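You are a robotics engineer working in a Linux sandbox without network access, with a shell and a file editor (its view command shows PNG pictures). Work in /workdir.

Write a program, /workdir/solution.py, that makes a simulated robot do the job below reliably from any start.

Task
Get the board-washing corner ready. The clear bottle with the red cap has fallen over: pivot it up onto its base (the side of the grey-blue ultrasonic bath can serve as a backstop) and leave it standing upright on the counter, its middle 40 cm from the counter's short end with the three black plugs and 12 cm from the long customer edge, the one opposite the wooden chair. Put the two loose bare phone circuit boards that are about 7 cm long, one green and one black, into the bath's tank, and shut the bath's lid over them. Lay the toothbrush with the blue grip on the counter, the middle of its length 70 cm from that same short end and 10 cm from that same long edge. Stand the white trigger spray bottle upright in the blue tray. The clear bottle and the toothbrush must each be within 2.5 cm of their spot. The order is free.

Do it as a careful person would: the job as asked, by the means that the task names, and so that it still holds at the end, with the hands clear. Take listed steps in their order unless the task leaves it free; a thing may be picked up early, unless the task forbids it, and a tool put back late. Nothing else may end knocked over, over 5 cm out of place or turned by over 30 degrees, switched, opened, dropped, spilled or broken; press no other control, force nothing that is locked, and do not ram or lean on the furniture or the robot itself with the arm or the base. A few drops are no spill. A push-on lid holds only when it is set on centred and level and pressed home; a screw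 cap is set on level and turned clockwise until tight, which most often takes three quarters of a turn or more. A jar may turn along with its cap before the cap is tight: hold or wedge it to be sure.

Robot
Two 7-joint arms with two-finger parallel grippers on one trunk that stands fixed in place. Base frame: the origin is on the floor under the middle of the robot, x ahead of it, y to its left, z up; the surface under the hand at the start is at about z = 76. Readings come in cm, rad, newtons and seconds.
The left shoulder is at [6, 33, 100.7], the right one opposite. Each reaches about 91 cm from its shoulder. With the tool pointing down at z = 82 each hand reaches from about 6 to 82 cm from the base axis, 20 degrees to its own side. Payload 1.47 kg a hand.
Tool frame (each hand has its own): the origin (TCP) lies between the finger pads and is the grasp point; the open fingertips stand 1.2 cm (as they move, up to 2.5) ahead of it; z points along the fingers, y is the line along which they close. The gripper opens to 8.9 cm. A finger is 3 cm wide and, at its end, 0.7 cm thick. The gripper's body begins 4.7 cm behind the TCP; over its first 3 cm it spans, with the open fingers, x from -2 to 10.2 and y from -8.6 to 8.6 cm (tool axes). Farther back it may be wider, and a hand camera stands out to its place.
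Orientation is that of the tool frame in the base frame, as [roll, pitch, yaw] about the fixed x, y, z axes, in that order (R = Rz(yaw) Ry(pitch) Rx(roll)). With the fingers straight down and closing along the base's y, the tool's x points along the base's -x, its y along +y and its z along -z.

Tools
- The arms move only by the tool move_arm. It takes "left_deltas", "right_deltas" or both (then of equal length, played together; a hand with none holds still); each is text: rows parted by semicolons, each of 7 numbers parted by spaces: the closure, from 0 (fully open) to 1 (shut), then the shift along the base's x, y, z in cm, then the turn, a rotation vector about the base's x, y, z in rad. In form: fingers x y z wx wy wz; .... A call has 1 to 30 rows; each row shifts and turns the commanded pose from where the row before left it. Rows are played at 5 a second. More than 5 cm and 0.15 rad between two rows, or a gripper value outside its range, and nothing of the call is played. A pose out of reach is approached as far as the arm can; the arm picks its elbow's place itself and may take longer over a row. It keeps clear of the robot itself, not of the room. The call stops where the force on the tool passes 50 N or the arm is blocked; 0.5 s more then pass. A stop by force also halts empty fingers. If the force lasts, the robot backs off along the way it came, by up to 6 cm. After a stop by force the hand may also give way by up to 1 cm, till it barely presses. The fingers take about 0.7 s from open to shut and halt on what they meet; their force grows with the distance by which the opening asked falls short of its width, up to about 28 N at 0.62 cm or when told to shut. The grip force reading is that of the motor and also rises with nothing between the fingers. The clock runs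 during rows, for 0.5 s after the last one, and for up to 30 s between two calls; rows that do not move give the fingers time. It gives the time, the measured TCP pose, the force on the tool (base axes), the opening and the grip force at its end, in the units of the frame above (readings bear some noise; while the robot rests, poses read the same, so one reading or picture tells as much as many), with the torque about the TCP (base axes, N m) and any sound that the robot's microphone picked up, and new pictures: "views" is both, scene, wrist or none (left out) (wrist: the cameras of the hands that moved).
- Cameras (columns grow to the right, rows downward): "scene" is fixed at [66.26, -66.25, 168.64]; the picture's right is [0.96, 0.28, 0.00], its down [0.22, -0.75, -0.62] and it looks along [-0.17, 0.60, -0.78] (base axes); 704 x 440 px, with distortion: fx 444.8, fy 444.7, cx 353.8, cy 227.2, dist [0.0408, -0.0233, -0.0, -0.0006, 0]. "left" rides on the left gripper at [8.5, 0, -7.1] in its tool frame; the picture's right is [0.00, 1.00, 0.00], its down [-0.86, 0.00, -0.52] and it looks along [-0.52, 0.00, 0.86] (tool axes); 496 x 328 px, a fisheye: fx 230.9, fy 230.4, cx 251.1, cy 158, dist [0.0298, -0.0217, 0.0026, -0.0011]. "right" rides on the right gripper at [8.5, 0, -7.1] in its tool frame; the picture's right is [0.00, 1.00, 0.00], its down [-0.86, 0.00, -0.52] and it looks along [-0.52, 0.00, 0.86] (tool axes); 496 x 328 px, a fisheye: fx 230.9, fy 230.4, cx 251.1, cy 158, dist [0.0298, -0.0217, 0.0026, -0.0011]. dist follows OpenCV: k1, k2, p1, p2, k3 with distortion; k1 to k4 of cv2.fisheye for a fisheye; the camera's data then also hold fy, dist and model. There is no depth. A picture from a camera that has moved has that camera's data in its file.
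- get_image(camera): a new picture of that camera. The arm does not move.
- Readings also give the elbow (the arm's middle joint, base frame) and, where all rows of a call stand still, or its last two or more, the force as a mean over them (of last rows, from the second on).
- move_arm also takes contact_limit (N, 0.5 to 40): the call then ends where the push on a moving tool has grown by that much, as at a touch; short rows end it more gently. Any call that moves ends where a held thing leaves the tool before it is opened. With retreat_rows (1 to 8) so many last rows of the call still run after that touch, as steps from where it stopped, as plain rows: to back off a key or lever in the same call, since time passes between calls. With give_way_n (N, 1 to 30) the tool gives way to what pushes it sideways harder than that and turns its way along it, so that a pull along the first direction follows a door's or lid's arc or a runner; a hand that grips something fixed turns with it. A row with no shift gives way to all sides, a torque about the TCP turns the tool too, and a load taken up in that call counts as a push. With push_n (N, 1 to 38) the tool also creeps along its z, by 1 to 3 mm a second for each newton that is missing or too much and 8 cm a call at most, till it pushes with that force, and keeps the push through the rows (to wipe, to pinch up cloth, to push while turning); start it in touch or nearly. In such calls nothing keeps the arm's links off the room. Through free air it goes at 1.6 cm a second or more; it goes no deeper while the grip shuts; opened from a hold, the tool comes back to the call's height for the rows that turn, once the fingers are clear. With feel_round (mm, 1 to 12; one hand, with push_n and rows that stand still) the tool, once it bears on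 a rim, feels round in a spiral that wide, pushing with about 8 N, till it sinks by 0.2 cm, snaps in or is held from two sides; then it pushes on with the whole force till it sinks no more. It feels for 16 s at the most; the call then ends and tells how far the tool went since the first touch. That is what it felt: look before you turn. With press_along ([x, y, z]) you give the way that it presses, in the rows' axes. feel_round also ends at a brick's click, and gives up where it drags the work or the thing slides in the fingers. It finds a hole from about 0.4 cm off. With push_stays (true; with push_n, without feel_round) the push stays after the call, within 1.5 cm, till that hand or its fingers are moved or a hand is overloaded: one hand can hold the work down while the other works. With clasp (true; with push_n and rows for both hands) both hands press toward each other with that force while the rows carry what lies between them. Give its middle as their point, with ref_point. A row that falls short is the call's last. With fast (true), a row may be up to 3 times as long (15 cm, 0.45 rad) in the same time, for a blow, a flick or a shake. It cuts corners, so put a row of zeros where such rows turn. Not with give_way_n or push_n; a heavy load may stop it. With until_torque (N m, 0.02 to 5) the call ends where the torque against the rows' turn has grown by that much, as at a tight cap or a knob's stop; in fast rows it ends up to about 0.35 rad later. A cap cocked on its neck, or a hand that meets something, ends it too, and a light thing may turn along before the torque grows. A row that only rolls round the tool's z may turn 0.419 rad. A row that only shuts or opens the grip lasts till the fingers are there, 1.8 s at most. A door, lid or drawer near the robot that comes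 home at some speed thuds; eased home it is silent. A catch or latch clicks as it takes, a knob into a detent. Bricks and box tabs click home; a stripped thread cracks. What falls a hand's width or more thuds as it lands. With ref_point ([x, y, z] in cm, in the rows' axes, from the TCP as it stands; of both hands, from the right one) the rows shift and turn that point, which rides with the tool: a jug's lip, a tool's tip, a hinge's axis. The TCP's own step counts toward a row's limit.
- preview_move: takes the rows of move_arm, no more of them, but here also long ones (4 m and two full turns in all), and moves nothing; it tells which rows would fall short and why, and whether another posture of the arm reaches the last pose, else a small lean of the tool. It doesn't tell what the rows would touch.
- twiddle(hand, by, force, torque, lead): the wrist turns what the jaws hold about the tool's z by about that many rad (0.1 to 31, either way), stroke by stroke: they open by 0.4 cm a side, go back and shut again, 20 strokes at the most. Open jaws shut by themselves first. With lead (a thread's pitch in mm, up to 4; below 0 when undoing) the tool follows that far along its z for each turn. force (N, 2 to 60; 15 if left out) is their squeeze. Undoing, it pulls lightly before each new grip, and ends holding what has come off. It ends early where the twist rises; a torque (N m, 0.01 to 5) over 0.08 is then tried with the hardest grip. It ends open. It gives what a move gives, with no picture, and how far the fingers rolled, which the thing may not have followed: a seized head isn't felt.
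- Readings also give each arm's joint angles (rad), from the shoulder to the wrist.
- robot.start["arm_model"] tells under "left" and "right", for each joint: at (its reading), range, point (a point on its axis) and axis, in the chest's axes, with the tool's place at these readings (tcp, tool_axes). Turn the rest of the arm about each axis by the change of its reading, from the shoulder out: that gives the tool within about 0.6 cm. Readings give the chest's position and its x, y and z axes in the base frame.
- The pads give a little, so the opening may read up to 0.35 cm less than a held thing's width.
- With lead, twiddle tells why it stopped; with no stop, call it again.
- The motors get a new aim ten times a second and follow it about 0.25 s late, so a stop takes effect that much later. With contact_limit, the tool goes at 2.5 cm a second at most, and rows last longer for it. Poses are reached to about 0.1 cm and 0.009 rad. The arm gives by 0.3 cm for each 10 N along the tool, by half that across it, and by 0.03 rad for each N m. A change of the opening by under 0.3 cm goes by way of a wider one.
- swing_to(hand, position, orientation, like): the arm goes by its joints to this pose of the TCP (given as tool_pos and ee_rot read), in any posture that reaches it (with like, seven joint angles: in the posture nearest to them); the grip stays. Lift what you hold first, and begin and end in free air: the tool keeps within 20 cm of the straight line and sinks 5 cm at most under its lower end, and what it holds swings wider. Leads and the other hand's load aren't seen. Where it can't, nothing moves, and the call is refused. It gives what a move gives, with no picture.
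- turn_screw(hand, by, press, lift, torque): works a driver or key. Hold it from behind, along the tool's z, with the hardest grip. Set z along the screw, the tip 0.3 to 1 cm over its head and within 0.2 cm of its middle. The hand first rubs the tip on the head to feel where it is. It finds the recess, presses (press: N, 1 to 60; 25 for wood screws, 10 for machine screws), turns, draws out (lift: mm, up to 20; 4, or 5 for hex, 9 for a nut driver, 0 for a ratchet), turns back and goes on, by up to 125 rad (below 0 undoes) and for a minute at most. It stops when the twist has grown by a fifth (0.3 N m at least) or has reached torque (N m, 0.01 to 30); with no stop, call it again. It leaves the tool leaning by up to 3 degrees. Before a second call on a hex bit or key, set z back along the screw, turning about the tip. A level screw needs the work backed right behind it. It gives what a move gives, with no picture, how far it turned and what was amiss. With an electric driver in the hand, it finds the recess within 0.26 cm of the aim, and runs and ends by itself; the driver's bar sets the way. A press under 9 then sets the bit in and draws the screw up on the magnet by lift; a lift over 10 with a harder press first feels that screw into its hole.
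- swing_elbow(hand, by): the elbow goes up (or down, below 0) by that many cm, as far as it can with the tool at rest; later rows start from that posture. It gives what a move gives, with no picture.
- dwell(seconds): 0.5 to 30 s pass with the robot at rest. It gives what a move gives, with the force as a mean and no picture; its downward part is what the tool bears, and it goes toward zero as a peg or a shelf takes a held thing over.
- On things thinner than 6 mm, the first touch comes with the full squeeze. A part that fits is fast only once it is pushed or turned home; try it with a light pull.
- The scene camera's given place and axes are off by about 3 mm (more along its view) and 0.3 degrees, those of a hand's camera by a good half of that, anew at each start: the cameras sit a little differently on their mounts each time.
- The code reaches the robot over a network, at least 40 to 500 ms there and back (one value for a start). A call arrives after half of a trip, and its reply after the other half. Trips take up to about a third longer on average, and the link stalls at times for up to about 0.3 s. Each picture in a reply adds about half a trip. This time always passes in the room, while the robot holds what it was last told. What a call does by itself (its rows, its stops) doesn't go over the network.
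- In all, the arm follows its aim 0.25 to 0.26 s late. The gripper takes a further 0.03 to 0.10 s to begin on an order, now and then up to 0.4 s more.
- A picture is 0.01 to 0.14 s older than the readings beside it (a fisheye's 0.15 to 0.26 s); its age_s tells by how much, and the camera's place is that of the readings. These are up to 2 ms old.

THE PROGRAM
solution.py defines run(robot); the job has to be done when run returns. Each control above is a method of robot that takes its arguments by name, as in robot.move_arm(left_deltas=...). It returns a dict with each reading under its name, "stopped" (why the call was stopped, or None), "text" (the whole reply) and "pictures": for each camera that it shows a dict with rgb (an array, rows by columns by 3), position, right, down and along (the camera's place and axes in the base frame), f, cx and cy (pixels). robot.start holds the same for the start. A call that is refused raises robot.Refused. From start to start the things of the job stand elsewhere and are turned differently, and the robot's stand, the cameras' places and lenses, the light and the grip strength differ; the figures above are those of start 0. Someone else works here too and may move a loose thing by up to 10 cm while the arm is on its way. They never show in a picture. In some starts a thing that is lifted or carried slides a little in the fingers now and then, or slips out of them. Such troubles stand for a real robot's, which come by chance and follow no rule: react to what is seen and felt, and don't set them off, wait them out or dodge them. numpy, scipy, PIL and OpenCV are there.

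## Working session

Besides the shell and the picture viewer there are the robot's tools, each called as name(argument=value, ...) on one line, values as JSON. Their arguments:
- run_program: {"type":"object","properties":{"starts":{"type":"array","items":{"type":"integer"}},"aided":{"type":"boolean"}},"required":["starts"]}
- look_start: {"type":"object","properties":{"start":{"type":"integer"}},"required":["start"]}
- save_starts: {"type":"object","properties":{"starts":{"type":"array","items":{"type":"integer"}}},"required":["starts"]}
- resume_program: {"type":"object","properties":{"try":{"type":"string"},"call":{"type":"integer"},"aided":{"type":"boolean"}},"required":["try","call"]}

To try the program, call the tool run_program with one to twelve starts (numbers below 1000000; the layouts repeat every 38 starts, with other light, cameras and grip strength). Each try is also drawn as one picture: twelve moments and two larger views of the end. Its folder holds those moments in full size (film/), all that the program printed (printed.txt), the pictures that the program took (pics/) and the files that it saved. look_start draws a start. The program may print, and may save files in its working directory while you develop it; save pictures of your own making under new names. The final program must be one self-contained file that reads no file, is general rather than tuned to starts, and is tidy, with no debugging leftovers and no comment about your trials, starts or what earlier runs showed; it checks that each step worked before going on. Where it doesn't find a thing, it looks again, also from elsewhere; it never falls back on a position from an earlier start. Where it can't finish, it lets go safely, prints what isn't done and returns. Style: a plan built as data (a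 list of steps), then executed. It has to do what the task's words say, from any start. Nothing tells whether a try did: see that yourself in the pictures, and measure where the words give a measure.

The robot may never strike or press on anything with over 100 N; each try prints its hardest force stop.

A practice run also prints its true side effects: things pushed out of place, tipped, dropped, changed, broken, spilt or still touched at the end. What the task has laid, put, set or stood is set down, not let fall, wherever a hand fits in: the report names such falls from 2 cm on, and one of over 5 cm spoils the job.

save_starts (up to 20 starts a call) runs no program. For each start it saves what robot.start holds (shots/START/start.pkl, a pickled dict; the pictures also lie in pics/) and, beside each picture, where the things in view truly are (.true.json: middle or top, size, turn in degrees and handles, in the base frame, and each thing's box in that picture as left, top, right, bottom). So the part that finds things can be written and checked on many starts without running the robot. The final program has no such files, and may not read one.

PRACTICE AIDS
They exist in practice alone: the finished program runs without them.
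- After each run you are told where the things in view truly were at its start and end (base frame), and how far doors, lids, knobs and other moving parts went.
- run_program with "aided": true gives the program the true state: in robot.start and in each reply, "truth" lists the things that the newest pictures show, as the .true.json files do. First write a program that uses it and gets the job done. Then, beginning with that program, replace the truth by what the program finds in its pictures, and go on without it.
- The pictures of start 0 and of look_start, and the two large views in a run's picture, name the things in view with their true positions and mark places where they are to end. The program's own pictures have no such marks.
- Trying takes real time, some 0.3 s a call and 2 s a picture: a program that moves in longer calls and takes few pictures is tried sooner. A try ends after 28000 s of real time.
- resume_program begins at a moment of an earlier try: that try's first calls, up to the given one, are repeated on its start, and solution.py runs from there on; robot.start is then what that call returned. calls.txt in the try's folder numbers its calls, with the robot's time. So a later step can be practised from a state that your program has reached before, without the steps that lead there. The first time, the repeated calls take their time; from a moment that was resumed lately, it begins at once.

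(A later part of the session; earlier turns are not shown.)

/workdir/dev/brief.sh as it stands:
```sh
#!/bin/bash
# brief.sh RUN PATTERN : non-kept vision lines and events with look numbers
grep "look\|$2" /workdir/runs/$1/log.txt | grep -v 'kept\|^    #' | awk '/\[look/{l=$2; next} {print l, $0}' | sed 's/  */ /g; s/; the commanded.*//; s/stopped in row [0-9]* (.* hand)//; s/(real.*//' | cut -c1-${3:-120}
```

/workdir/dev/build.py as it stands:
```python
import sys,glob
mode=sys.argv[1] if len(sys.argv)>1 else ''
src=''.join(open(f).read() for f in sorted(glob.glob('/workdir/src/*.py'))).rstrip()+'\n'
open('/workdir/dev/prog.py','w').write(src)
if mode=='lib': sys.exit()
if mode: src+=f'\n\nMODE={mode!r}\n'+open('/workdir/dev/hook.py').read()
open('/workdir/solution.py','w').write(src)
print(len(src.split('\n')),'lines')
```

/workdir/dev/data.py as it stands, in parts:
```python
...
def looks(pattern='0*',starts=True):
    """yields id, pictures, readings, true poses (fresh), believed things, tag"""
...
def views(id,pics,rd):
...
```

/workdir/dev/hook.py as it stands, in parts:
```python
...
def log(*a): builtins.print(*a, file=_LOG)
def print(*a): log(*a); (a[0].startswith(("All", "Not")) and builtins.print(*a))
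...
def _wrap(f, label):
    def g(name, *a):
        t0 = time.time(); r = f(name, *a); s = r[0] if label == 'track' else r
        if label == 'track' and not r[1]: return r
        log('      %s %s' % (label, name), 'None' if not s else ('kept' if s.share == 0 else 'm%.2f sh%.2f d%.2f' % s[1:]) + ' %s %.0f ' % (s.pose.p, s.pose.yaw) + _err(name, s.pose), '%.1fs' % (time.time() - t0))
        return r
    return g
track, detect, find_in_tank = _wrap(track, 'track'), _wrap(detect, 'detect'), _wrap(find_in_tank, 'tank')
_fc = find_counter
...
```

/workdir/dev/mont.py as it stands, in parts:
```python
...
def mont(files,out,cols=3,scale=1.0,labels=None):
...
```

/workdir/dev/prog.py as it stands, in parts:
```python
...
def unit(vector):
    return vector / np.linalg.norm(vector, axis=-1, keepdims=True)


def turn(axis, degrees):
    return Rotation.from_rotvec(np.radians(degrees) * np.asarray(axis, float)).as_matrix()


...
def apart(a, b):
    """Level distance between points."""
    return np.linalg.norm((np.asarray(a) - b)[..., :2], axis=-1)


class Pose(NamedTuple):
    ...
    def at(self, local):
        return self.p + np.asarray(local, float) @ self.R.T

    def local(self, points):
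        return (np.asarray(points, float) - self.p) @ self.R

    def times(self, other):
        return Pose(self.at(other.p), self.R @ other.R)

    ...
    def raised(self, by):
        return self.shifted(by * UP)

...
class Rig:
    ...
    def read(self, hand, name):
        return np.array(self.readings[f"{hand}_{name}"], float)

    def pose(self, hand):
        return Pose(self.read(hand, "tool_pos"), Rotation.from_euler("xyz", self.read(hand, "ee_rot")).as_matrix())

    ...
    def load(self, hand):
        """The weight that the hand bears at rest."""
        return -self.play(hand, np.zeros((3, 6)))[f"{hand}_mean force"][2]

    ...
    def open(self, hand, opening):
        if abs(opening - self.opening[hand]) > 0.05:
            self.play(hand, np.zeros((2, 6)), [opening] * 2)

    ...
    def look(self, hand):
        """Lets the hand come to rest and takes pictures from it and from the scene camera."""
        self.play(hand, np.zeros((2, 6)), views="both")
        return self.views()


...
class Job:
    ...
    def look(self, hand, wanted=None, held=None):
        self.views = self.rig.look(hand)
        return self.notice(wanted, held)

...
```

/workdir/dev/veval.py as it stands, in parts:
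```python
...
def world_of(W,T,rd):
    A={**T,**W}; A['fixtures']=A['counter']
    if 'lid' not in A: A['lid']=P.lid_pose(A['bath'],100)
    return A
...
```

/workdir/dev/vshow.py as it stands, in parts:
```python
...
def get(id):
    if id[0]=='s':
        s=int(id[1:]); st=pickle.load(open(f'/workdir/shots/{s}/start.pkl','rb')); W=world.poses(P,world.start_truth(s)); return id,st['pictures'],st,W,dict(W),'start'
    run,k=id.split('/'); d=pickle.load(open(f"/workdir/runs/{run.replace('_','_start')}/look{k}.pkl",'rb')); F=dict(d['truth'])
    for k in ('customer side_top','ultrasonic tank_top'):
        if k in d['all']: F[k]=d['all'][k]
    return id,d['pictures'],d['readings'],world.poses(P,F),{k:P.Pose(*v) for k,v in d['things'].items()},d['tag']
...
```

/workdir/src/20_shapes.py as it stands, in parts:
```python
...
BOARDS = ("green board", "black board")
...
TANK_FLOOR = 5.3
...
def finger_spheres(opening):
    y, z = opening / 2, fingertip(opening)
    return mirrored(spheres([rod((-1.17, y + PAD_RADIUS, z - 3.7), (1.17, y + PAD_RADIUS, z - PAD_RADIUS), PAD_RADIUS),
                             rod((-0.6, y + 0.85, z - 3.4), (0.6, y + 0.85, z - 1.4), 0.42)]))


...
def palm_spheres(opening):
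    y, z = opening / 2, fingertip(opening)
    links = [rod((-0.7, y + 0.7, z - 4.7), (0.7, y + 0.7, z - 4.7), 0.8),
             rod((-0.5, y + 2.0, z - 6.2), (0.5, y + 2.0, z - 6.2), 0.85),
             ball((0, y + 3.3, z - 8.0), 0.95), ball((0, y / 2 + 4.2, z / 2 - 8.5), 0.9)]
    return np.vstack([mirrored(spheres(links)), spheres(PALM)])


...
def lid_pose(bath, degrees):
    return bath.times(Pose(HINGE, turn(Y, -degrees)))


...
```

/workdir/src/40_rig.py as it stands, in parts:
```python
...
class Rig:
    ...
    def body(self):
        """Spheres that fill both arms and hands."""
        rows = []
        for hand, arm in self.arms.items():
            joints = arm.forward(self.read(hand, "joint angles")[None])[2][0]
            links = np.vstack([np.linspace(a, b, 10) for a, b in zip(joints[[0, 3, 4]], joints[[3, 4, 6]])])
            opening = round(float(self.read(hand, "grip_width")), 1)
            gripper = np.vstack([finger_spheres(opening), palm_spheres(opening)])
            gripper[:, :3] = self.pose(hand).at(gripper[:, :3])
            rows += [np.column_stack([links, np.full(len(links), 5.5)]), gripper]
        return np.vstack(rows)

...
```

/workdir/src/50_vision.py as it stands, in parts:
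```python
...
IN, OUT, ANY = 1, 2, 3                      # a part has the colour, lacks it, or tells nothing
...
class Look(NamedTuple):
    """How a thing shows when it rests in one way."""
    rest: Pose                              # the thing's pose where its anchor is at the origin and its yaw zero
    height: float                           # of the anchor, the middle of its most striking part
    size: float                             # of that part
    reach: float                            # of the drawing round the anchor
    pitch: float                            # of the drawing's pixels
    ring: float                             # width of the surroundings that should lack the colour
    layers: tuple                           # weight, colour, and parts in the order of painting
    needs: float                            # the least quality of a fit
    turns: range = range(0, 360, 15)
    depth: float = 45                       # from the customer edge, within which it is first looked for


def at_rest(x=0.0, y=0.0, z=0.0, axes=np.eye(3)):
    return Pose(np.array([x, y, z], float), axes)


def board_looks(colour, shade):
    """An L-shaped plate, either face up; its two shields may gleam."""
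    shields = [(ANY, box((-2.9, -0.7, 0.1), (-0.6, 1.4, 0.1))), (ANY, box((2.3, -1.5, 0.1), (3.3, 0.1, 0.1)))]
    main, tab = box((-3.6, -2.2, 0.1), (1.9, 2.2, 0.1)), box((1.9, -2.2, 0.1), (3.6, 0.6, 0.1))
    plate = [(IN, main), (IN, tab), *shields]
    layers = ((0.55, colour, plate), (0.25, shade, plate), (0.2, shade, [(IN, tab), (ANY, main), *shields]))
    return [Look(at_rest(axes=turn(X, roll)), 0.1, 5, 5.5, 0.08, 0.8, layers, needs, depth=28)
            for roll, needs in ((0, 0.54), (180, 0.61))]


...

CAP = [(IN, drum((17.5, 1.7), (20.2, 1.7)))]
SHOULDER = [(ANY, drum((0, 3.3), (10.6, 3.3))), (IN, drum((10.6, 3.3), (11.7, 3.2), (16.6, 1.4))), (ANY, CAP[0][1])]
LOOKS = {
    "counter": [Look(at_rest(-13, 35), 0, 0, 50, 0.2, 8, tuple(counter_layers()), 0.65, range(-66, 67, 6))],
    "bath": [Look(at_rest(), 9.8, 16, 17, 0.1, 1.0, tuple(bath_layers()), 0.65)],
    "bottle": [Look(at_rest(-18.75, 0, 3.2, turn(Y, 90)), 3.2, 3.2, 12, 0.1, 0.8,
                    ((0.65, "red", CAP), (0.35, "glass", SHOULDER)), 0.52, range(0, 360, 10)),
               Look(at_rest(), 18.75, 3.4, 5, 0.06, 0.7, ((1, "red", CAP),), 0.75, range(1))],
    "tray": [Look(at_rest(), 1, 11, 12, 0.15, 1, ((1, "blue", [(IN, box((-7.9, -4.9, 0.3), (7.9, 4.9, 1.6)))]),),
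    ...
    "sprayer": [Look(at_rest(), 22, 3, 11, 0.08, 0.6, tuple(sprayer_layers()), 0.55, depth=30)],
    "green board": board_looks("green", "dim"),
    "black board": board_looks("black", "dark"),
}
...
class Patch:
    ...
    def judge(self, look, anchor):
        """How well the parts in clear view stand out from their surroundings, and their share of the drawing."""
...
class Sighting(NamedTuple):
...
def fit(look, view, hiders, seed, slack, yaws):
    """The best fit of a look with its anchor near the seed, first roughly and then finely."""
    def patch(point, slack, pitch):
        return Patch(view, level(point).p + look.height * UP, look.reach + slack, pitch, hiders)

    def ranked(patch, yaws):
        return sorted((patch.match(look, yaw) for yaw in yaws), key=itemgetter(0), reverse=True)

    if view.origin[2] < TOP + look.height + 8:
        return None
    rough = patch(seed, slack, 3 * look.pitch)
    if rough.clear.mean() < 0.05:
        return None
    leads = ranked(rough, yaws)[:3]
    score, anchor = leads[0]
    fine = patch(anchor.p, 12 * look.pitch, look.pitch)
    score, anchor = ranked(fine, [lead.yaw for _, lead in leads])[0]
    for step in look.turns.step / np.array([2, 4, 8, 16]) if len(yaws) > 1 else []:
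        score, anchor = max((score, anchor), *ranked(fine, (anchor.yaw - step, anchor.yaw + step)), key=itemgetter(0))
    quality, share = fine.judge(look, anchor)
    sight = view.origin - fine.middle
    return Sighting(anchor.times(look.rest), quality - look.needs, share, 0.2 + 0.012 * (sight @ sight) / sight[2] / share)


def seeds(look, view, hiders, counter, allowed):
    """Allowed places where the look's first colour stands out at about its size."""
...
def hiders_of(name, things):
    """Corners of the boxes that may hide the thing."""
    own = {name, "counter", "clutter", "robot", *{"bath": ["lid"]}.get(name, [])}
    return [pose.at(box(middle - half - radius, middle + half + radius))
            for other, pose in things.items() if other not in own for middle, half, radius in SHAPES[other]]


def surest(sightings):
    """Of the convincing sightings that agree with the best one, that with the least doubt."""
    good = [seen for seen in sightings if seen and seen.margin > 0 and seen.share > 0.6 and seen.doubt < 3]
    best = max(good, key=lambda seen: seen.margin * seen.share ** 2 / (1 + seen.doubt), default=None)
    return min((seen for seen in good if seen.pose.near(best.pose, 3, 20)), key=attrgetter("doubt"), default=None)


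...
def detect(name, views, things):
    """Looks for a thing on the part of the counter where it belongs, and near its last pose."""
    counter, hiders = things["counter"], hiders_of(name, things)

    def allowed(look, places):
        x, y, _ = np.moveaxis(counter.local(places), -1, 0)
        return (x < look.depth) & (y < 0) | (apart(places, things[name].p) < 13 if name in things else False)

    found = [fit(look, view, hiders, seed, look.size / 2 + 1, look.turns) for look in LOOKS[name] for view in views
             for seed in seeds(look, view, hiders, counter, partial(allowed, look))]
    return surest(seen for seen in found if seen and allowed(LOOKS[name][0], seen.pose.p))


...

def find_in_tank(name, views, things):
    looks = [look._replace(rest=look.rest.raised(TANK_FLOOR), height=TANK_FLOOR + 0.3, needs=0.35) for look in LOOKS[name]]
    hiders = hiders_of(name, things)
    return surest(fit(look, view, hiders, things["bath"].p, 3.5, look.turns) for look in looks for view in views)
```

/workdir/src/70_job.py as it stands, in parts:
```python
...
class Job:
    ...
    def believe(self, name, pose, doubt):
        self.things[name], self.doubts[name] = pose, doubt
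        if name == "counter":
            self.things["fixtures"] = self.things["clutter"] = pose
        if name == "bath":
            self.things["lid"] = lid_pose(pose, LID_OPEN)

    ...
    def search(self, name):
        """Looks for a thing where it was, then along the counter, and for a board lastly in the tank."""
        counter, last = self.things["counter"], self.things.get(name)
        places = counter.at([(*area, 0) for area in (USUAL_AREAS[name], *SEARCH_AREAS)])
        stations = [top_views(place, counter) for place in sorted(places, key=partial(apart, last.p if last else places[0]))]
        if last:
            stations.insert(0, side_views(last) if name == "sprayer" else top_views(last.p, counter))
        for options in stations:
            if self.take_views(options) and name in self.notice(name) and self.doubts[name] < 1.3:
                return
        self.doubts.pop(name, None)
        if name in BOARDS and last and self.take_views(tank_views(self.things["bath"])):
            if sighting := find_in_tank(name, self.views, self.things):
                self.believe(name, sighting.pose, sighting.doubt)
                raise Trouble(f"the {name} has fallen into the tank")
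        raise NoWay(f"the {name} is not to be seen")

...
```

View /workdir/v/a.png

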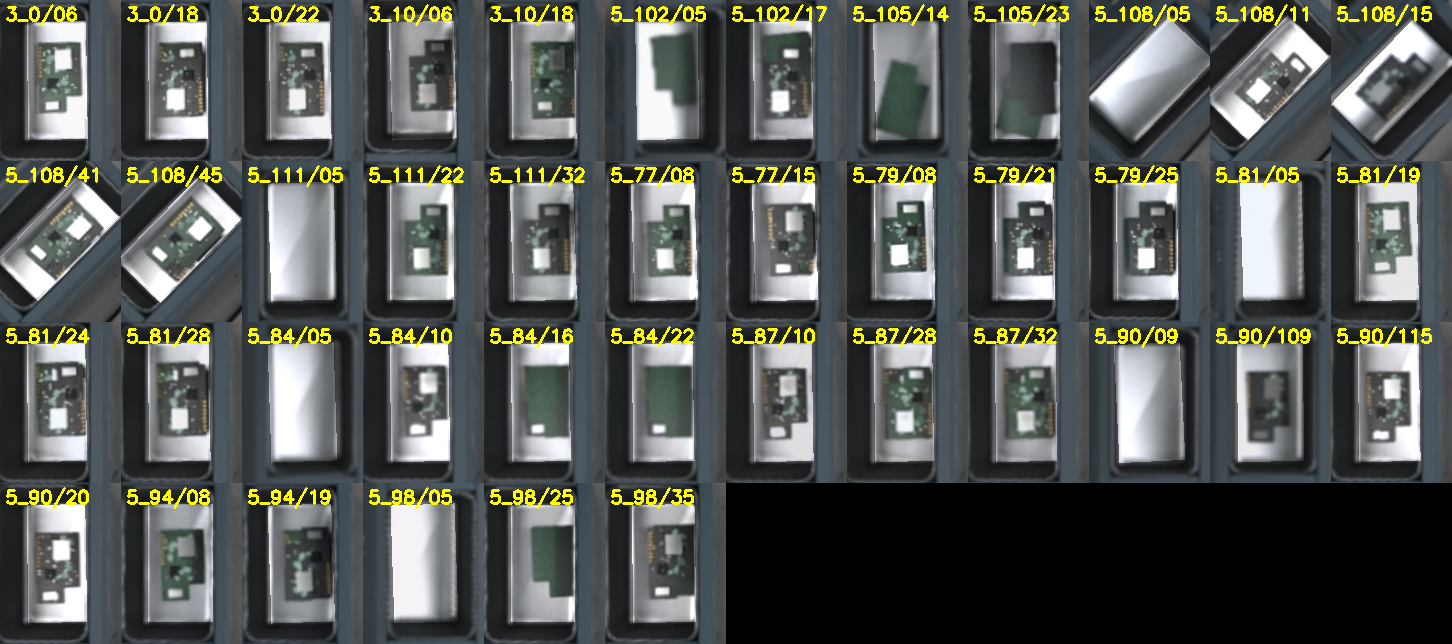

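```bash
cd /workdir; export OMP_NUM_THREADS=1; python3 - <<'E'
p='src/50_vision.py'; s=open(p).read()
s=s.replace('''    depth: float = 45                       # from the customer edge, within which it is first looked for
''','''    depth: float = 45                       # from the customer edge, within which it is first looked for
    rival: tuple = ()                       # layers of a like thing, which must not fit better
''')
s=s.replace('''def board_looks(colour, shade):
    """An L-shaped plate, either face up; its two shields may gleam."""
''','''def board_layers(colour, shade):
    """An L-shaped plate whose two shields may gleam."""
''')
s=s.replace('''    layers = ((0.55, colour, plate), (0.25, shade, plate), (0.2, shade, [(IN, tab), (ANY, main), *shields]))
    return [Look(at_rest(axes=turn(X, roll)), 0.1, 5, 5.5, 0.08, 0.8, layers, needs, depth=28)
            for roll, needs in ((0, 0.54), (180, 0.61))]
''','''    return (0.55, colour, plate), (0.25, shade, plate), (0.2, shade, [(IN, tab), (ANY, main), *shields])


def board_looks(layers, rival):
    return [Look(at_rest(axes=turn(X, roll)), 0.1, 5, 5.5, 0.08, 0.8, layers, needs, depth=28, rival=rival)
            for roll, needs in ((0, 0.54), (180, 0.61))]
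''')
s=s.replace('''CAP = [(IN''','''GREEN_PLATE, BLACK_PLATE = board_layers("green", "dim"), board_layers("black", "dark")
CAP = [(IN''')
s=s.replace('''board_looks("green", "dim"),''','''board_looks(GREEN_PLATE, BLACK_PLATE),''').replace('''board_looks("black", "dark"),''','''board_looks(BLACK_PLATE, GREEN_PLATE),''')
s=s.replace('''    quality, share = fine.judge(look, anchor)
    sight = view.origin - fine.middle
    return Sighting(anchor.times(look.rest), quality - look.needs, share, 0.2 + 0.012 * (sight @ sight) / sight[2] / share)
''','''    quality, share = fine.judge(look, anchor)
    needs = max(look.needs, fine.judge(look._replace(layers=look.rival), anchor)[0])
    sight = view.origin - fine.middle
    return Sighting(anchor.times(look.rest), quality - needs, share, 0.2 + 0.012 * (sight @ sight) / sight[2] / share)
''')
s=s.replace('''    looks = [look._replace(rest=look.rest.raised(TANK_FLOOR), height=TANK_FLOOR + 0.3, needs=0.35) for look in LOOKS[name]]
    hiders = hiders_of(name, things)
''','''    looks = [look._replace(rest=look.rest.raised(TANK_FLOOR), height=TANK_FLOOR + 0.3, needs=0.25) for look in LOOKS[name]]
    hiders = hiders_of(name, {part: things[part] for part in ("bath", "lid")})
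''')
open(p,'w').write(s)
E
python3 dev/build.py lib; cat > dev/tank.py <<'E'
import sys; sys.path.insert(0,'/workdir/dev')
from data import *; import cv2; from mont import mont
from veval import world_of
pat=sys.argv[1]
seen=set()
for id,pics,rd,W,T,tag in looks(pat,False):
    if 'bath' not in W: continue
    for h in P.HANDS:
        if h not in pics: continue
        loc=W['bath'].local(pics[h]['position'])
        if np.hypot(*loc[:2])<16 and loc[2]>22 and rd[h+'_grip_width']>8:
            A=world_of(W,T,rd); V=views(id,pics,rd); v=V[h]
            if A['lid'].R[0,0]>0.5: continue
            ins={n[0]:float(round(W[n].p[2],2)) for n in P.BOARDS if n in W and W[n].p[2]>80}
            key=(id.split('/')[0],str(ins),round(loc[2]/4))
            if key in seen: continue
            seen.add(key)
            bath=T.get('bath',A['bath']); th={'bath':bath,'lid':P.lid_pose(bath,100)}
            out=[]
            for n in P.BOARDS:
                lk=[look._replace(rest=look.rest.raised(P.TANK_FLOOR), height=P.TANK_FLOOR + 0.3, needs=0,rival=()) for look in P.LOOKS[n]]
                S=[P.fit(l,v,P.hiders_of(n,th),bath.p,3.5,l.turns) for l in lk]
                s=max(S,key=lambda s:s.margin); r=P.find_in_tank(n,list(V.values()),th)
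                out.append('%s q%.2f sh%.2f %s'%(n[0],s.margin,s.share,'FOUND %.2f'%r.margin if r else '-'))
            print(id,np.round(loc),ins,*out)
E
python3 dev/tank.py '01[3-9]*'
```

```text
013_0/06 [ 9.  1. 32.] {'g': 81.35} g q0.58 sh1.00 FOUND 0.15 b q0.44 sh1.00 -
013_0/18 [ 9.  0. 32.] {'g': 81.35, 'b': 81.65} g q0.22 sh0.64 - b q0.45 sh1.00 FOUND 0.20
013_0/22 [ 9.  0. 34.] {'g': 81.35, 'b': 81.65} g q0.35 sh0.83 - b q0.58 sh1.00 FOUND 0.33
013_10/06 [ 7.  0. 35.] {'b': 81.35} g q0.14 sh0.58 - b q0.46 sh0.74 FOUND 0.20
013_10/18 [ 7.  1. 35.] {'g': 81.65, 'b': 81.35} g q0.51 sh1.00 FOUND 0.26 b q0.29 sh0.73 FOUND 0.04
015_102/05 [-10.  -0.  49.] {'g': 81.35} g q0.66 sh1.00 FOUND 0.35 b q0.31 sh1.00 -
015_102/17 [10.  0. 32.] {'g': 81.35, 'b': 81.65} g q0.40 sh0.54 FOUND 0.08 b q0.38 sh1.00 FOUND 0.13
015_105/14 [ 1.  0. 48.] {'g': 81.35} g q0.67 sh1.00 FOUND 0.42 b q0.38 sh0.46 -
015_105/23 [ 7.  0. 34.] {'g': 81.35, 'b': 81.65} g q0.38 sh0.88 FOUND 0.13 b q0.39 sh1.00 FOUND 0.14
015_108/05 [-5.  3. 48.] {} g q0.18 sh0.59 - b q0.25 sh0.59 FOUND 0.01
015_108/11 [ 9.  1. 32.] {'b': 81.35} g q0.29 sh1.00 - b q0.54 sh1.00 FOUND 0.25
015_108/15 [-12.  -9.  48.] {'b': 81.35} g q0.28 sh0.82 - b q0.53 sh0.82 FOUND 0.25
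015_108/41 [ 9.  1. 32.] {'g': 81.65, 'b': 81.35} g q0.44 sh1.00 FOUND 0.18 b q0.40 sh0.99 FOUND 0.00
015_108/45 [ 9.  1. 34.] {'g': 81.65, 'b': 81.35} g q0.47 sh1.00 FOUND 0.20 b q0.40 sh0.99 FOUND 0.00
015_111/05 [-2.  3. 47.] {} g q0.15 sh0.76 - b q0.29 sh0.37 FOUND 0.01
015_111/22 [ 7.  0. 35.] {'g': 81.35} g q0.62 sh1.00 FOUND 0.33 b q0.39 sh0.76 -
015_111/32 [ 7.  1. 34.] {'g': 81.35, 'b': 81.65} g q0.19 sh1.00 - b q0.37 sh1.00 FOUND 0.12
015_77/08 [ 7.  0. 34.] {'g': 81.35} g q0.62 sh1.00 FOUND 0.24 b q0.41 sh0.74 FOUND 0.07
015_77/15 [ 8.  0. 34.] {'g': 81.35, 'b': 81.65} g q0.31 sh0.59 - b q0.48 sh0.97 FOUND 0.23
015_79/08 [ 9.  1. 32.] {'g': 81.35} g q0.64 sh1.00 FOUND 0.36 b q0.29 sh1.00 -
015_79/21 [10.  0. 32.] {'g': 81.35, 'b': 81.65} g q0.26 sh1.00 FOUND 0.01 b q0.45 sh1.00 FOUND 0.20
015_79/25 [ 9.  0. 34.] {'g': 81.35, 'b': 81.65} g q0.24 sh1.00 FOUND 0.03 b q0.47 sh0.76 FOUND 0.15
015_81/05 [-10.   6.  48.] {} g q0.21 sh0.63 - b q0.34 sh0.62 FOUND 0.07
015_81/19 [ 9.  1. 32.] {'g': 81.35} g q0.60 sh1.00 FOUND 0.15 b q0.49 sh1.00 FOUND 0.08
015_81/24 [10.  0. 32.] {'g': 81.35, 'b': 81.65} g q0.26 sh1.00 FOUND 0.00 b q0.47 sh1.00 FOUND 0.22
015_81/28 [ 9.  0. 34.] {'g': 81.35, 'b': 81.65} g q0.26 sh1.00 FOUND 0.02 b q0.42 sh1.00 FOUND 0.17
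015_84/05 [-5.  1. 48.] {} g q0.18 sh0.67 - b q0.44 sh0.52 -
015_84/10 [10.  0. 32.] {'b': 81.35} g q0.25 sh1.00 - b q0.52 sh1.00 FOUND 0.27
015_84/16 [10.  0. 32.] {'g': 81.65, 'b': 81.35} g q0.66 sh1.00 FOUND 0.41 b q0.41 sh0.65 FOUND 0.02
015_84/22 [ 9.  0. 34.] {'g': 81.65, 'b': 81.35} g q0.64 sh1.00 FOUND 0.39 b q0.43 sh0.57 -
015_87/10 [ 9.  0. 32.] {'b': 81.35} g q0.28 sh1.00 - b q0.61 sh1.00 FOUND 0.32
015_87/28 [10.  0. 32.] {'g': 81.65, 'b': 81.35} g q0.58 sh1.00 FOUND 0.33 b q0.46 sh0.54 -
015_87/32 [ 9.  0. 34.] {'g': 81.65, 'b': 81.35} g q0.59 sh1.00 FOUND 0.34 b q0.45 sh0.58 -
015_90/09 [-4. -3. 48.] {} g q0.15 sh0.34 - b q0.39 sh0.60 FOUND 0.14
015_90/109 [-4. -2. 49.] {'b': 81.35} g q0.37 sh1.00 - b q0.69 sh1.00 FOUND 0.32
015_90/115 [ 9. -0. 34.] {'b': 81.35} g q0.30 sh0.82 - b q0.58 sh1.00 FOUND 0.32
015_90/20 [10. -0. 32.] {'b': 81.35} g q0.31 sh0.82 - b q0.57 sh1.00 FOUND 0.30
015_94/08 [ 7.  0. 35.] {'g': 81.35} g q0.53 sh1.00 FOUND 0.28 b q0.20 sh0.47 FOUND 0.06
015_94/19 [ 7.  0. 34.] {'g': 81.35, 'b': 81.65} g q0.24 sh0.82 FOUND 0.03 b q0.33 sh1.00 FOUND 0.08
015_98/05 [-9.  6. 48.] {} g q0.20 sh0.67 - b q0.25 sh0.68 FOUND 0.06
015_98/25 [ 7.  0. 34.] {'g': 81.35} g q0.58 sh1.00 FOUND 0.33 b q0.40 sh0.66 FOUND 0.02
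015_98/35 [ 7.  0. 34.] {'g': 81.35, 'b': 81.65} g q0.31 sh0.61 FOUND 0.03 b q0.35 sh0.98 FOUND 0.10
```

```bash
cd /workdir; export OMP_NUM_THREADS=1; python3 - <<'E'
p='src/50_vision.py'; s=open(p).read()
a=s.index('def find_in_tank'); 
s=s[:a]+'''def uppermost_in_tank(views, things):
    """The board that lies on top in the tank, as a hand's camera shows it, or None."""
    hiders, scores = hiders_of("", {part: things[part] for part in ("bath", "lid")}), {None: 0.28}
    for name, view in product(BOARDS, [view for view in views if view.fisheye]):
        looks = [look._replace(height=TANK_FLOOR + 0.3, rest=look.rest.raised(TANK_FLOOR), needs=0, rival=())
                 for look in LOOKS[name]]
        fits = [fit(look, view, hiders, things["bath"].p, 3.5, look.turns) for look in looks]
        scores[name] = max((seen.margin * seen.share for seen in fits if seen), default=0)
    return max(scores, key=scores.get)
'''
open(p,'w').write(s)
p='src/70_job.py'; s=open(p).read()
s=s.replace('''            if sighting := find_in_tank(name, self.views, self.things):
                self.believe(name, sighting.pose, sighting.doubt)
''','''            if uppermost_in_tank(self.views, self.things) == name:
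                self.believe(name, self.things["bath"].raised(TANK_FLOOR), 3.0)
''')
open(p,'w').write(s)
p='dev/hook.py'; s=open(p).read()
s=s.replace('''track, detect, find_in_tank = _wrap(track, 'track'), _wrap(detect, 'detect'), _wrap(find_in_tank, 'tank')''','''track, detect = _wrap(track, 'track'), _wrap(detect, 'detect')
_uit = uppermost_in_tank
def uppermost_in_tank(*a):
    r = _uit(*a); log('      tank', r); return r''')
open(p,'w').write(s)
E
python3 dev/build.py lib; cat > dev/stand.py <<'E'
import os; os.environ['OMP_NUM_THREADS']=os.environ['OPENBLAS_NUM_THREADS']='1'
import sys; sys.path.insert(0,'/workdir/dev')
from data import *; import cv2; cv2.setNumThreads(1)
from veval import world_of, anchor_of
def job(item):
    id,pics,rd,W,T,tag=item; out=[]
    if 'counter' not in W or 'bottle' not in W: return out
    true=W['bottle']; up=true.R[2,2]>.9
    if not up and abs(true.R[2,2])>.1: return out
    if any(P.apart(true.at((0,0,19)),rd[h+'_tool_pos'])<3 and abs(rd[h+'_grip_width']-3.37)<.3 for h in P.HANDS): return out
    A=world_of(W,T,rd); H=P.hiders_of('bottle',A); cap=true.at((0,0,18.75))
    for k,v in views(id,pics,rd).items():
        S=[]
        for look in P.LOOKS['bottle']:
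            ray=cap-v.origin; seed=v.origin+ray*(P.TOP+look.height-v.origin[2])/ray[2]
            s=P.fit(look,v,H,seed,2,look.turns) if ray[2]<-5 else None
            along=s and float(P.unit((s.pose.p-v.origin)[:2])@s.pose.R[:2,2])
            S.append(s and (s.margin+look.needs,s.share,s.doubt,along,*A['counter'].local(s.pose.at((0,0,18.75)))[:2]))
        out.append((id,k[0],up,*S))
    return out
if __name__=='__main__':
    from multiprocessing import Pool
    items=[x for i,x in enumerate(looks('01[1-9]*')) if i<38 or i%2==0]
    R=sum(Pool(2).map(job,items,4),[]); pickle.dump(R,open('/tmp/stand.pkl','wb'))
    np.set_printoptions(precision=2,suppress=True,linewidth=200)
    pc=lambda v:np.percentile(v,[0,2,10,50,90,100])
    ok=lambda s:s and s[1]>.6 and s[2]<3 and s[4]>0
    for up in (True,False):
      for li in (0,1):
        for lo,hi in ((0,.7),(.7,1.3),(1.3,3)):
            r=[x for x in R if x[2]==up and ok(x[3+li]) and lo<x[3+li][2]<=hi]
            if not r: continue
            r.sort(key=lambda x:x[3+li][0],reverse=up!=bool(li))
            print('true up' if up else 'true lying','look',('lying','up')[li],lo,hi,len(r),pc([x[3+li][0] for x in r]),'along',pc([x[3+li][3] for x in r]) if not li else '',*['%s %s,'%x[:2] for x in r[:4]])
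E
time python3 dev/stand.py
```

```text
true up look lying 0 0.7 17 [0.27 0.27 0.28 0.3  0.35 0.4 ] along [-0.99 -0.99 -0.98 -0.87 -0.7   0.03] 011_69/16 l, 015_98/80 l, 015_79/72 l, 015_79/12 l,
true up look lying 0.7 1.3 174 [0.28 0.28 0.32 0.41 0.47 0.55] along [-1.   -1.   -0.9   0.96  1.    1.  ] 015_90/85 l, 015_98/74 l, 015_90/99 l, 015_90/120 l,
true up look lying 1.3 3 348 [0.24 0.3  0.38 0.6  0.67 0.71] along [-0.97 -0.93 -0.79  1.    1.    1.  ] 013_10/16 s, 011_63/14 s, 011_63/12 s, 011_63/30 s,
true up look up 0 0.7 119 [0.35 0.72 0.78 0.84 0.86 0.87] along  015_90/120 l, 015_81/38 l, 013_10/42 l, 013_10/66 l,
true up look up 0.7 1.3 127 [0.53 0.59 0.8  0.84 0.86 0.87] along  015_90/85 l, 015_90/99 l, 015_98/74 l, 015_98/46 l,
true up look up 1.3 3 460 [0.   0.67 0.75 0.84 0.86 0.88] along  011_52/21 s, 015_94/19 s, 011_44/18 s, 011_44/26 s,
true lying look lying 0 0.7 24 [0.62 0.62 0.64 0.78 0.81 0.87] along [-1.   -1.   -1.   -1.   -0.8  -0.61] 015_108/04 r, 011_46/08 l, 015_84/08 l, 015_84/06 l,
true lying look lying 0.7 1.3 144 [0.5  0.54 0.65 0.76 0.8  0.83] along [-1.   -1.   -1.   -0.79 -0.61  0.96] 015_108/08 r, s29 r, s4 r, 015_90/09 l,
true lying look lying 1.3 3 127 [0.33 0.39 0.5  0.59 0.75 0.83] along [-0.97 -0.97 -0.34  0.3   0.93  1.  ] 015_79/36 r, s4 s, s21 s, 015_77/05 s,
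true lying look up 0 0.7 105 [0.22 0.22 0.25 0.3  0.34 0.37] along  015_90/71 r, 015_90/53 r, 015_79/00 l, 015_90/55 r,
true lying look up 0.7 1.3 35 [0.16 0.2  0.23 0.28 0.43 0.5 ] along  s20 s, 015_98/01 s, s8 s, s12 s,
true lying look up 1.3 3 123 [0.29 0.32 0.36 0.41 0.46 0.61] along  015_90/45 s, 015_90/39 s, 015_90/53 s, 015_90/55 s,
real	1m16.772s
user	2m26.497s
sys	0m1.826s
```

```bash
cd /workdir; export OMP_NUM_THREADS=1; python3 - <<'E'
import pickle,numpy as np
R=pickle.load(open('/tmp/stand.pkl','rb'))
ok=lambda s:s and s[1]>.6 and s[2]<3 and s[4]>0
sc=lambda s,n:(s[0]-n)*s[1]**2/(1+s[2]) if ok(s) else -1
for n in (.75,.7,.65,.62,.6):
    bad=[x for x in R if x[2] and sc(x[3],.52)>max(0,sc(x[4],n))]
    bad2=[x for x in R if not x[2] and sc(x[4],n)>max(0,sc(x[3],.52))]
    print(n,len(bad),len(bad2))
    if n==.62:
        for x in bad[:14]: print(x[:2],np.round(x[3],2),x[4] and np.round(x[4],2))
print([ (x[0],x[1],np.round(x[3],2)) for x in R if not x[2] and ok(x[3]) and x[3][3]>.9 and x[3][0]>.52][:12])
E
python3 dev/vshow.py bottle truth "015_90/120 h,015_81/38 h,013_10/42 h,013_10/66 h,015_90/85 h,015_98/74 h,015_98/46 h,015_94/19 s,011_44/18 s" 3
```

```text
0.75 95 0
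0.7 52 0
0.65 34 0
0.62 14 0
('011_44/16', 's') [  0.54   0.66   2.44  -0.83  10.71 -44.9 ] [  0.59   0.88   1.62   0.    15.6  -39.82]
('011_63/10', 's') [  0.66   0.78   2.55   0.98  13.05 -41.6 ] [  0.77   0.62   2.77   0.    14.64 -33.1 ]
('011_63/12', 's') [  0.7    0.93   2.4    1.     9.82 -55.09] [  0.85   0.81   2.39   0.    11.72 -44.6 ]
('011_67/11', 's') [  0.68   0.9    2.54   1.     4.1  -33.89] [  0.85   0.69   2.79   0.    15.86 -40.28]
('015_105/17', 's') [  0.62   1.     2.58  -0.95   4.14 -64.09] [  0.68   0.99   2.05   0.    10.22 -43.62]
('015_108/13', 's') [  0.67   0.71   2.74   1.     5.14 -33.75] [  0.78   0.45   3.6    0.    15.06 -37.64]
('015_79/60', 'l') [  0.56   0.69   1.61  -0.88   6.11 -48.3 ] [  0.85   0.6    1.22   0.    15.02 -36.06]
('015_90/120', 'l') [  0.53   0.98   0.99   0.99   2.25 -43.42] [  0.35   1.     0.69   0.    12.96 -39.84]
('015_90/85', 'l') [  0.55   0.98   0.99   0.98   2.23 -43.54] [  0.53   0.69   0.95   0.    10.98 -40.5 ]
('015_90/99', 'l') [  0.54   1.     0.96   0.98   2.43 -43.46] [  0.56   0.77   0.87   0.    11.04 -40.44]
('015_94/19', 's') [  0.59   0.97   1.72  -0.88  12.47 -43.55] [  0.48   1.     1.44   0.    16.08 -35.68]
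('015_98/13', 's') [  0.64   0.74   2.22   1.     6.67 -48.88] [  0.77   0.54   2.53   0.    10.18 -40.2 ]
('015_98/74', 'l') [  0.54   1.     0.99   1.     1.17 -43.05] [  0.58   0.97   0.72   0.    11.68 -40.08]
('015_98/82', 's') [  0.6    0.69   2.36   0.99   9.07 -48.73] [  0.73   0.46   2.91   0.    12.14 -40.06]
0.6 13 0
[('s7', 's', array([  0.53,   1.  ,   2.14,   0.91,   7.45, -37.84])), ('s8', 's', array([  0.61,   1.  ,   1.51,   0.97,   9.04, -32.69])), ('s18', 's', array([  0.62,   0.9 ,   1.99,   1.  ,   8.26, -32.8 ])), ('011_41/02', 'l', array([  0.59,   1.  ,   0.89,   0.96,   8.85, -33.8 ])), ('011_50/01', 's', array([  0.56,   0.82,   2.13,   0.93,   7.97, -31.88])), ('011_50/05', 's', array([  0.57,   0.82,   2.13,   0.93,   7.97, -31.88])), ('011_50/07', 's', array([  0.55,   0.82,   2.12,   0.93,   7.87, -31.88])), ('015_84/00', 's', array([  0.54,   0.77,   2.22,   0.93,   8.57, -32.52])), ('015_84/04', 's', array([  0.54,   0.76,   2.26,   0.93,   8.67, -32.52])), ('015_84/06', 's', array([  0.54,   0.66,   2.57,   0.95,   8.37, -32.52])), ('015_84/12', 's', array([  0.54,   0.79,   2.18,   0.94,   8.77, -32.52]))]
```

View /workdir/v/a.png

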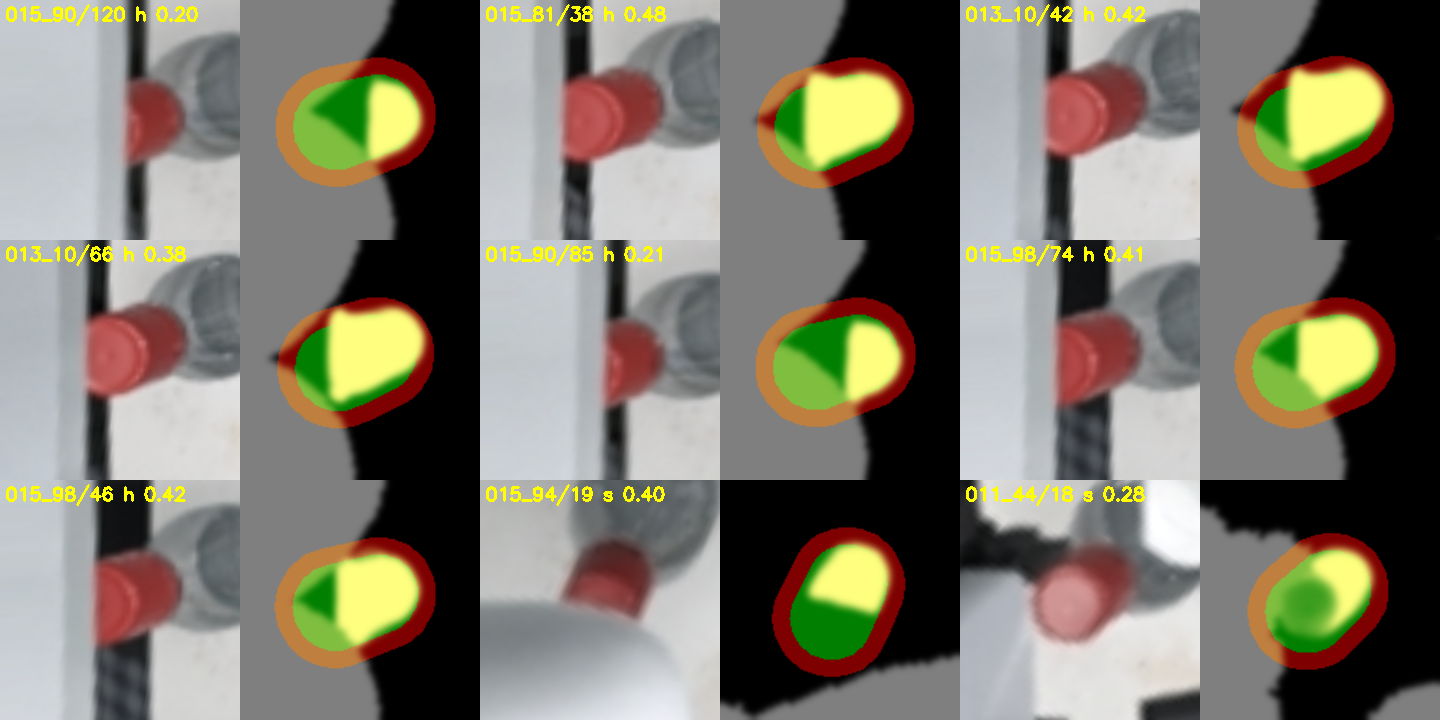

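```bash
cd /workdir; export OMP_NUM_THREADS=1; cat > dev/mask.py <<'E'
import sys; sys.path.insert(0,'/workdir/dev')
from vshow import *
ims=[];L=[]
for spec in sys.argv[1].split(','):
    id,c=spec.split(); id,pics,rd,W,T,tag=get(id)
    for k,v in views(id,pics,rd).items():
        if k[0]==c or (c=='h' and k!='scene'):
            im=pics[k]['rgb'][...,::-1].copy(); z=2 if k!='scene' else 1
            im=cv2.resize(im,None,fx=z,fy=z); m=cv2.resize(v.clear,None,fx=z,fy=z,interpolation=0)
            cv2.drawContours(im,cv2.findContours(m,cv2.RETR_LIST,cv2.CHAIN_APPROX_NONE)[0],-1,(0,255,0),1)
            ims.append(im if k=='scene' else im[216:,144:848]); L.append(spec+' w%.1f'%rd.get(k+'_grip_width',0))
mont(ims,'/workdir/v/a.png',2,1,L)
E
python3 dev/mask.py "015_90/120 h,015_84/20 h,015_94/19 s,011_44/18 s"
```

```text
(no output)
```

View /workdir/v/a.png

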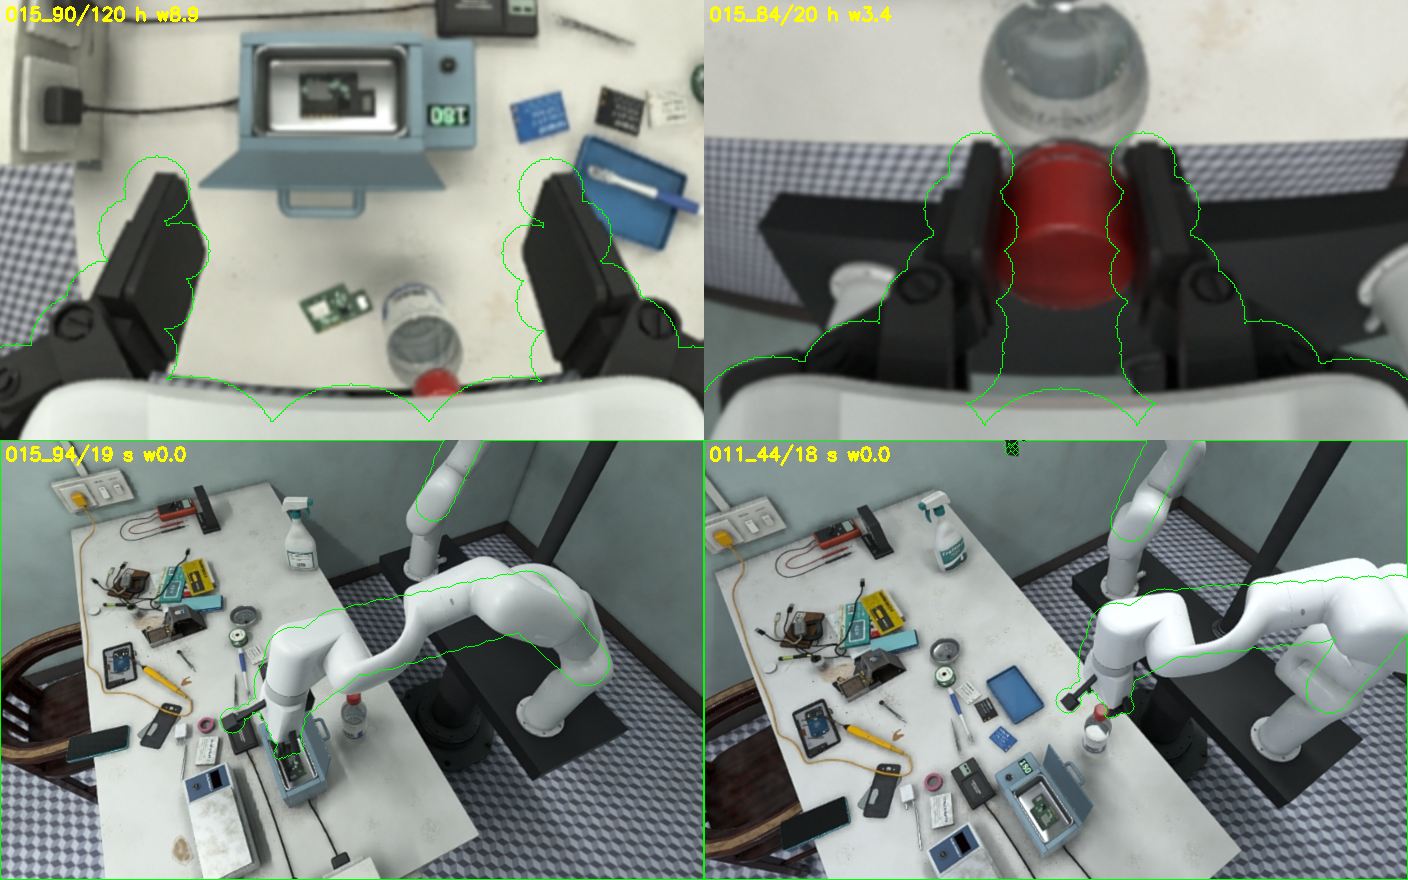

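```bash
cd /workdir; export OMP_NUM_THREADS=1; python3 - <<'E'
p='src/40_rig.py'; s=open(p).read()
s=s.replace('''            gripper = np.vstack([finger_spheres(opening), palm_spheres(opening)])
''','''            palm_edge = np.linspace((2.05, -4.2, -5.7, 1), (2.05, 4.2, -5.7, 1), 15)
            gripper = np.vstack([finger_spheres(opening), palm_spheres(opening), palm_edge])
''').replace("np.full(len(links), 5.5)","np.full(len(links), 7.0)")
open(p,'w').write(s)
p='src/50_vision.py'; s=open(p).read()
s=s.replace('''((1, "red", CAP),), 0.75, range(1))''','''((1, "red", CAP),), 0.66, range(1))''')
s=s.replace('''    found = [fit(look, view, hiders, seed, look.size / 2 + 1, look.turns) for look in LOOKS[name] for view in views
             for seed in seeds(look, view, hiders, counter, partial(allowed, look))]
    return surest(seen for seen in found if seen and allowed(LOOKS[name][0], seen.pose.p))
''','''    def credible(seen):
        """From afar, a standing bottle's cap looks like that of one lying farther off."""
        toppled = name in things and abs(things[name].R[2, 2]) > 0.9 > abs(seen.pose.R[2, 2])
        return allowed(LOOKS[name][0], seen.pose.p) and not (toppled and (seen.doubt > 1.3 or seen.margin < 0.06))

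    found = [fit(look, view, hiders, seed, look.size / 2 + 1, look.turns) for look in LOOKS[name] for view in views
             for seed in seeds(look, view, hiders, counter, partial(allowed, look))]
    return surest(seen for seen in found if seen and credible(seen))
''')
open(p,'w').write(s)
E
python3 dev/build.py lib; python3 dev/veval.py bottle 2; for n in 77 90 98 108 81 84 94 102 105 87; do echo "--- $n"; dev/brief.sh 015_start$n "brush" 110 | grep -A4 INJECT | tail -5; done
```

```text
== bottle 1247 time [0.29 0.02]
 doubt 0-0.6 n=105 q(2,10,50) [0.65 0.77 0.84] err(50,90,100) [0.2  0.36 0.47] yaw [0.   0.13 3.  ] bias [0.1 0. ]
 doubt 0.6-1.1 n=245 q(2,10,50) [0.62 0.71 0.82] err(50,90,100) [0.29 0.5  0.85] yaw [0.   1.38 9.5 ] bias [ 0.13 -0.1 ]
 doubt 1.1-2 n=382 q(2,10,50) [0.55 0.72 0.83] err(50,90,100) [0.33 0.61 1.58] yaw [0.   0.12 5.75] bias [-0.08  0.06]
 doubt 2-3 n=204 q(2,10,50) [0.47 0.53 0.78] err(50,90,100) [0.69 1.28 2.16] yaw [0.  2.  9.5] bias [-0.05 -0.  ]
 false: 0.67 0.91 2.5 9.0 0 011_67/11 s; 0.67 0.91 2.5 9.0 0 011_67/11 s; 0.67 0.91 2.5 9.0 0 011_67/11 s; 0.67 0.91 2.5 9.0 0 011_67/11 s; 0.67 0.77 2.6 9.0 0 011_63/10 s; 0.67 0.77 2.6 9.0 0 011_63/10 s; 0.67 0.71 2.8 9.0 0 015_108/13 s; 0.67 0.71 2.7 9.0 0 015_108/13 s;
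 missed by search: 0 []
 lowest: 0.5 1.0 0.9 015_108/08 r; 0.53 1.0 1.1 s4 r; 0.54 1.0 0.9 015_90/09 l; 0.56 1.0 0.9 015_111/05 l; 0.59 1.0 0.9 011_41/02 l; 0.62 0.87 0.6 015_108/04 r;
--- 77
25] INJECT brush at 27.0 of 31.3 (lift 3.9)
25] lay the toothbrush on its spot: the right arm injected: the held thing left the tool
25] == lay the toothbrush on its spot 
26] detect brush None 1.5s
27] detect brush None 1.6s
--- 90
51] INJECT brush at 20.9 of 31.1 (lift 3.9)
51] lay the toothbrush on its spot: the right arm injected: the held thing left the tool
51] == lay the toothbrush on its spot 
52] detect brush None 2.0s
53] detect brush None 1.5s
--- 98
38] INJECT brush at 24.9 of 31.5 (lift 3.8)
38] lay the toothbrush on its spot: the right arm injected: the held thing left the tool
38] == lay the toothbrush on its spot 
39] detect brush None 2.2s
40] detect brush None 1.7s
--- 108
47] INJECT brush at 21.6 of 29.3 (lift 3.7)
47] lay the toothbrush on its spot: the right arm injected: the held thing left the tool
47] == lay the toothbrush on its spot 
48] detect brush None 3.3s
49] detect brush None 1.5s
--- 81
30] INJECT brush at 23.4 of 31.1 (lift 3.8)
30] lay the toothbrush on its spot: the right arm injected: the held thing left the tool
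30] == lay the toothbrush on its spot 
31] detect brush None 1.5s
32] detect brush None 2.2s
--- 84
24] INJECT brush at 12.6 of 31.1 (lift 3.8)
24] lay the toothbrush on its spot: the right arm injected: the held thing left the tool
24] == lay the toothbrush on its spot 
25] detect brush m0.13 sh1.00 d0.78 [ 63.53 -15.5 76. ] 76 err [ 0.03 -0. 0. ] -1 1.5s
26] track brush m0.09 sh0.98 d0.49 [ 63.53 -15.7 76. ] 76 err [ 0.03 -0.2 0. ] -1 0.4s
--- 94
22] INJECT brush at 10.9 of 31.1 (lift 3.8)
22] lay the toothbrush on its spot: the right arm injected: the held thing left the tool
22] == lay the toothbrush on its spot 
23] detect brush m0.03 sh1.00 d0.84 [ 73.92 -14.77 76. ] 78 err [0.12 0.13 0. ] 0 1.5s
24] track brush m0.09 sh0.98 d0.49 [ 73.63 -15.3 76. ] 76 err [-0.17 -0.4 0. ] -2 0.4s
--- 102
21] INJECT brush at 23.8 of 30.3 (lift 3.2)
21] lay the toothbrush on its spot: the right arm : the held thing left the tool
21] == lay the toothbrush on its spot 
22] detect brush m0.06 sh1.00 d0.80 [ 67.47 -14.85 76. ] 81 err [-0.03 0.15 0. ] -0 1.5s
23] track brush m0.09 sh0.97 d0.49 [ 67.23 -15.24 76. ] 81 err [-0.27 -0.24 0. ] 0 0.4s
--- 105
27] INJECT brush at 10.0 of 31.1 (lift 3.8)
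27] lay the toothbrush on its spot: the right arm injected: the held thing left the tool
27] == lay the toothbrush on its spot 
28] detect brush m0.04 sh1.00 d0.84 [ 74.21 -15.15 76. ] 80 err [0.01 0.05 0. ] 0 5.3s
29] track brush m0.12 sh0.99 d0.49 [ 74.08 -15.57 76. ] 79 err [-0.12 -0.37 0. ] -1 0.8s
--- 87
34] INJECT brush at 14.0 of 31.3 (lift 3.9)
34] lay the toothbrush on its spot: the right arm injected: the held thing left the tool
34] == lay the toothbrush on its spot 
35] detect brush m0.11 sh1.00 d0.77 [56.45 -4.86 76. ] 79 err [-0.15 0.04 0. ] -1 5.0s
35] lay the toothbrush on its spot: no free way to handle the brush was found
```

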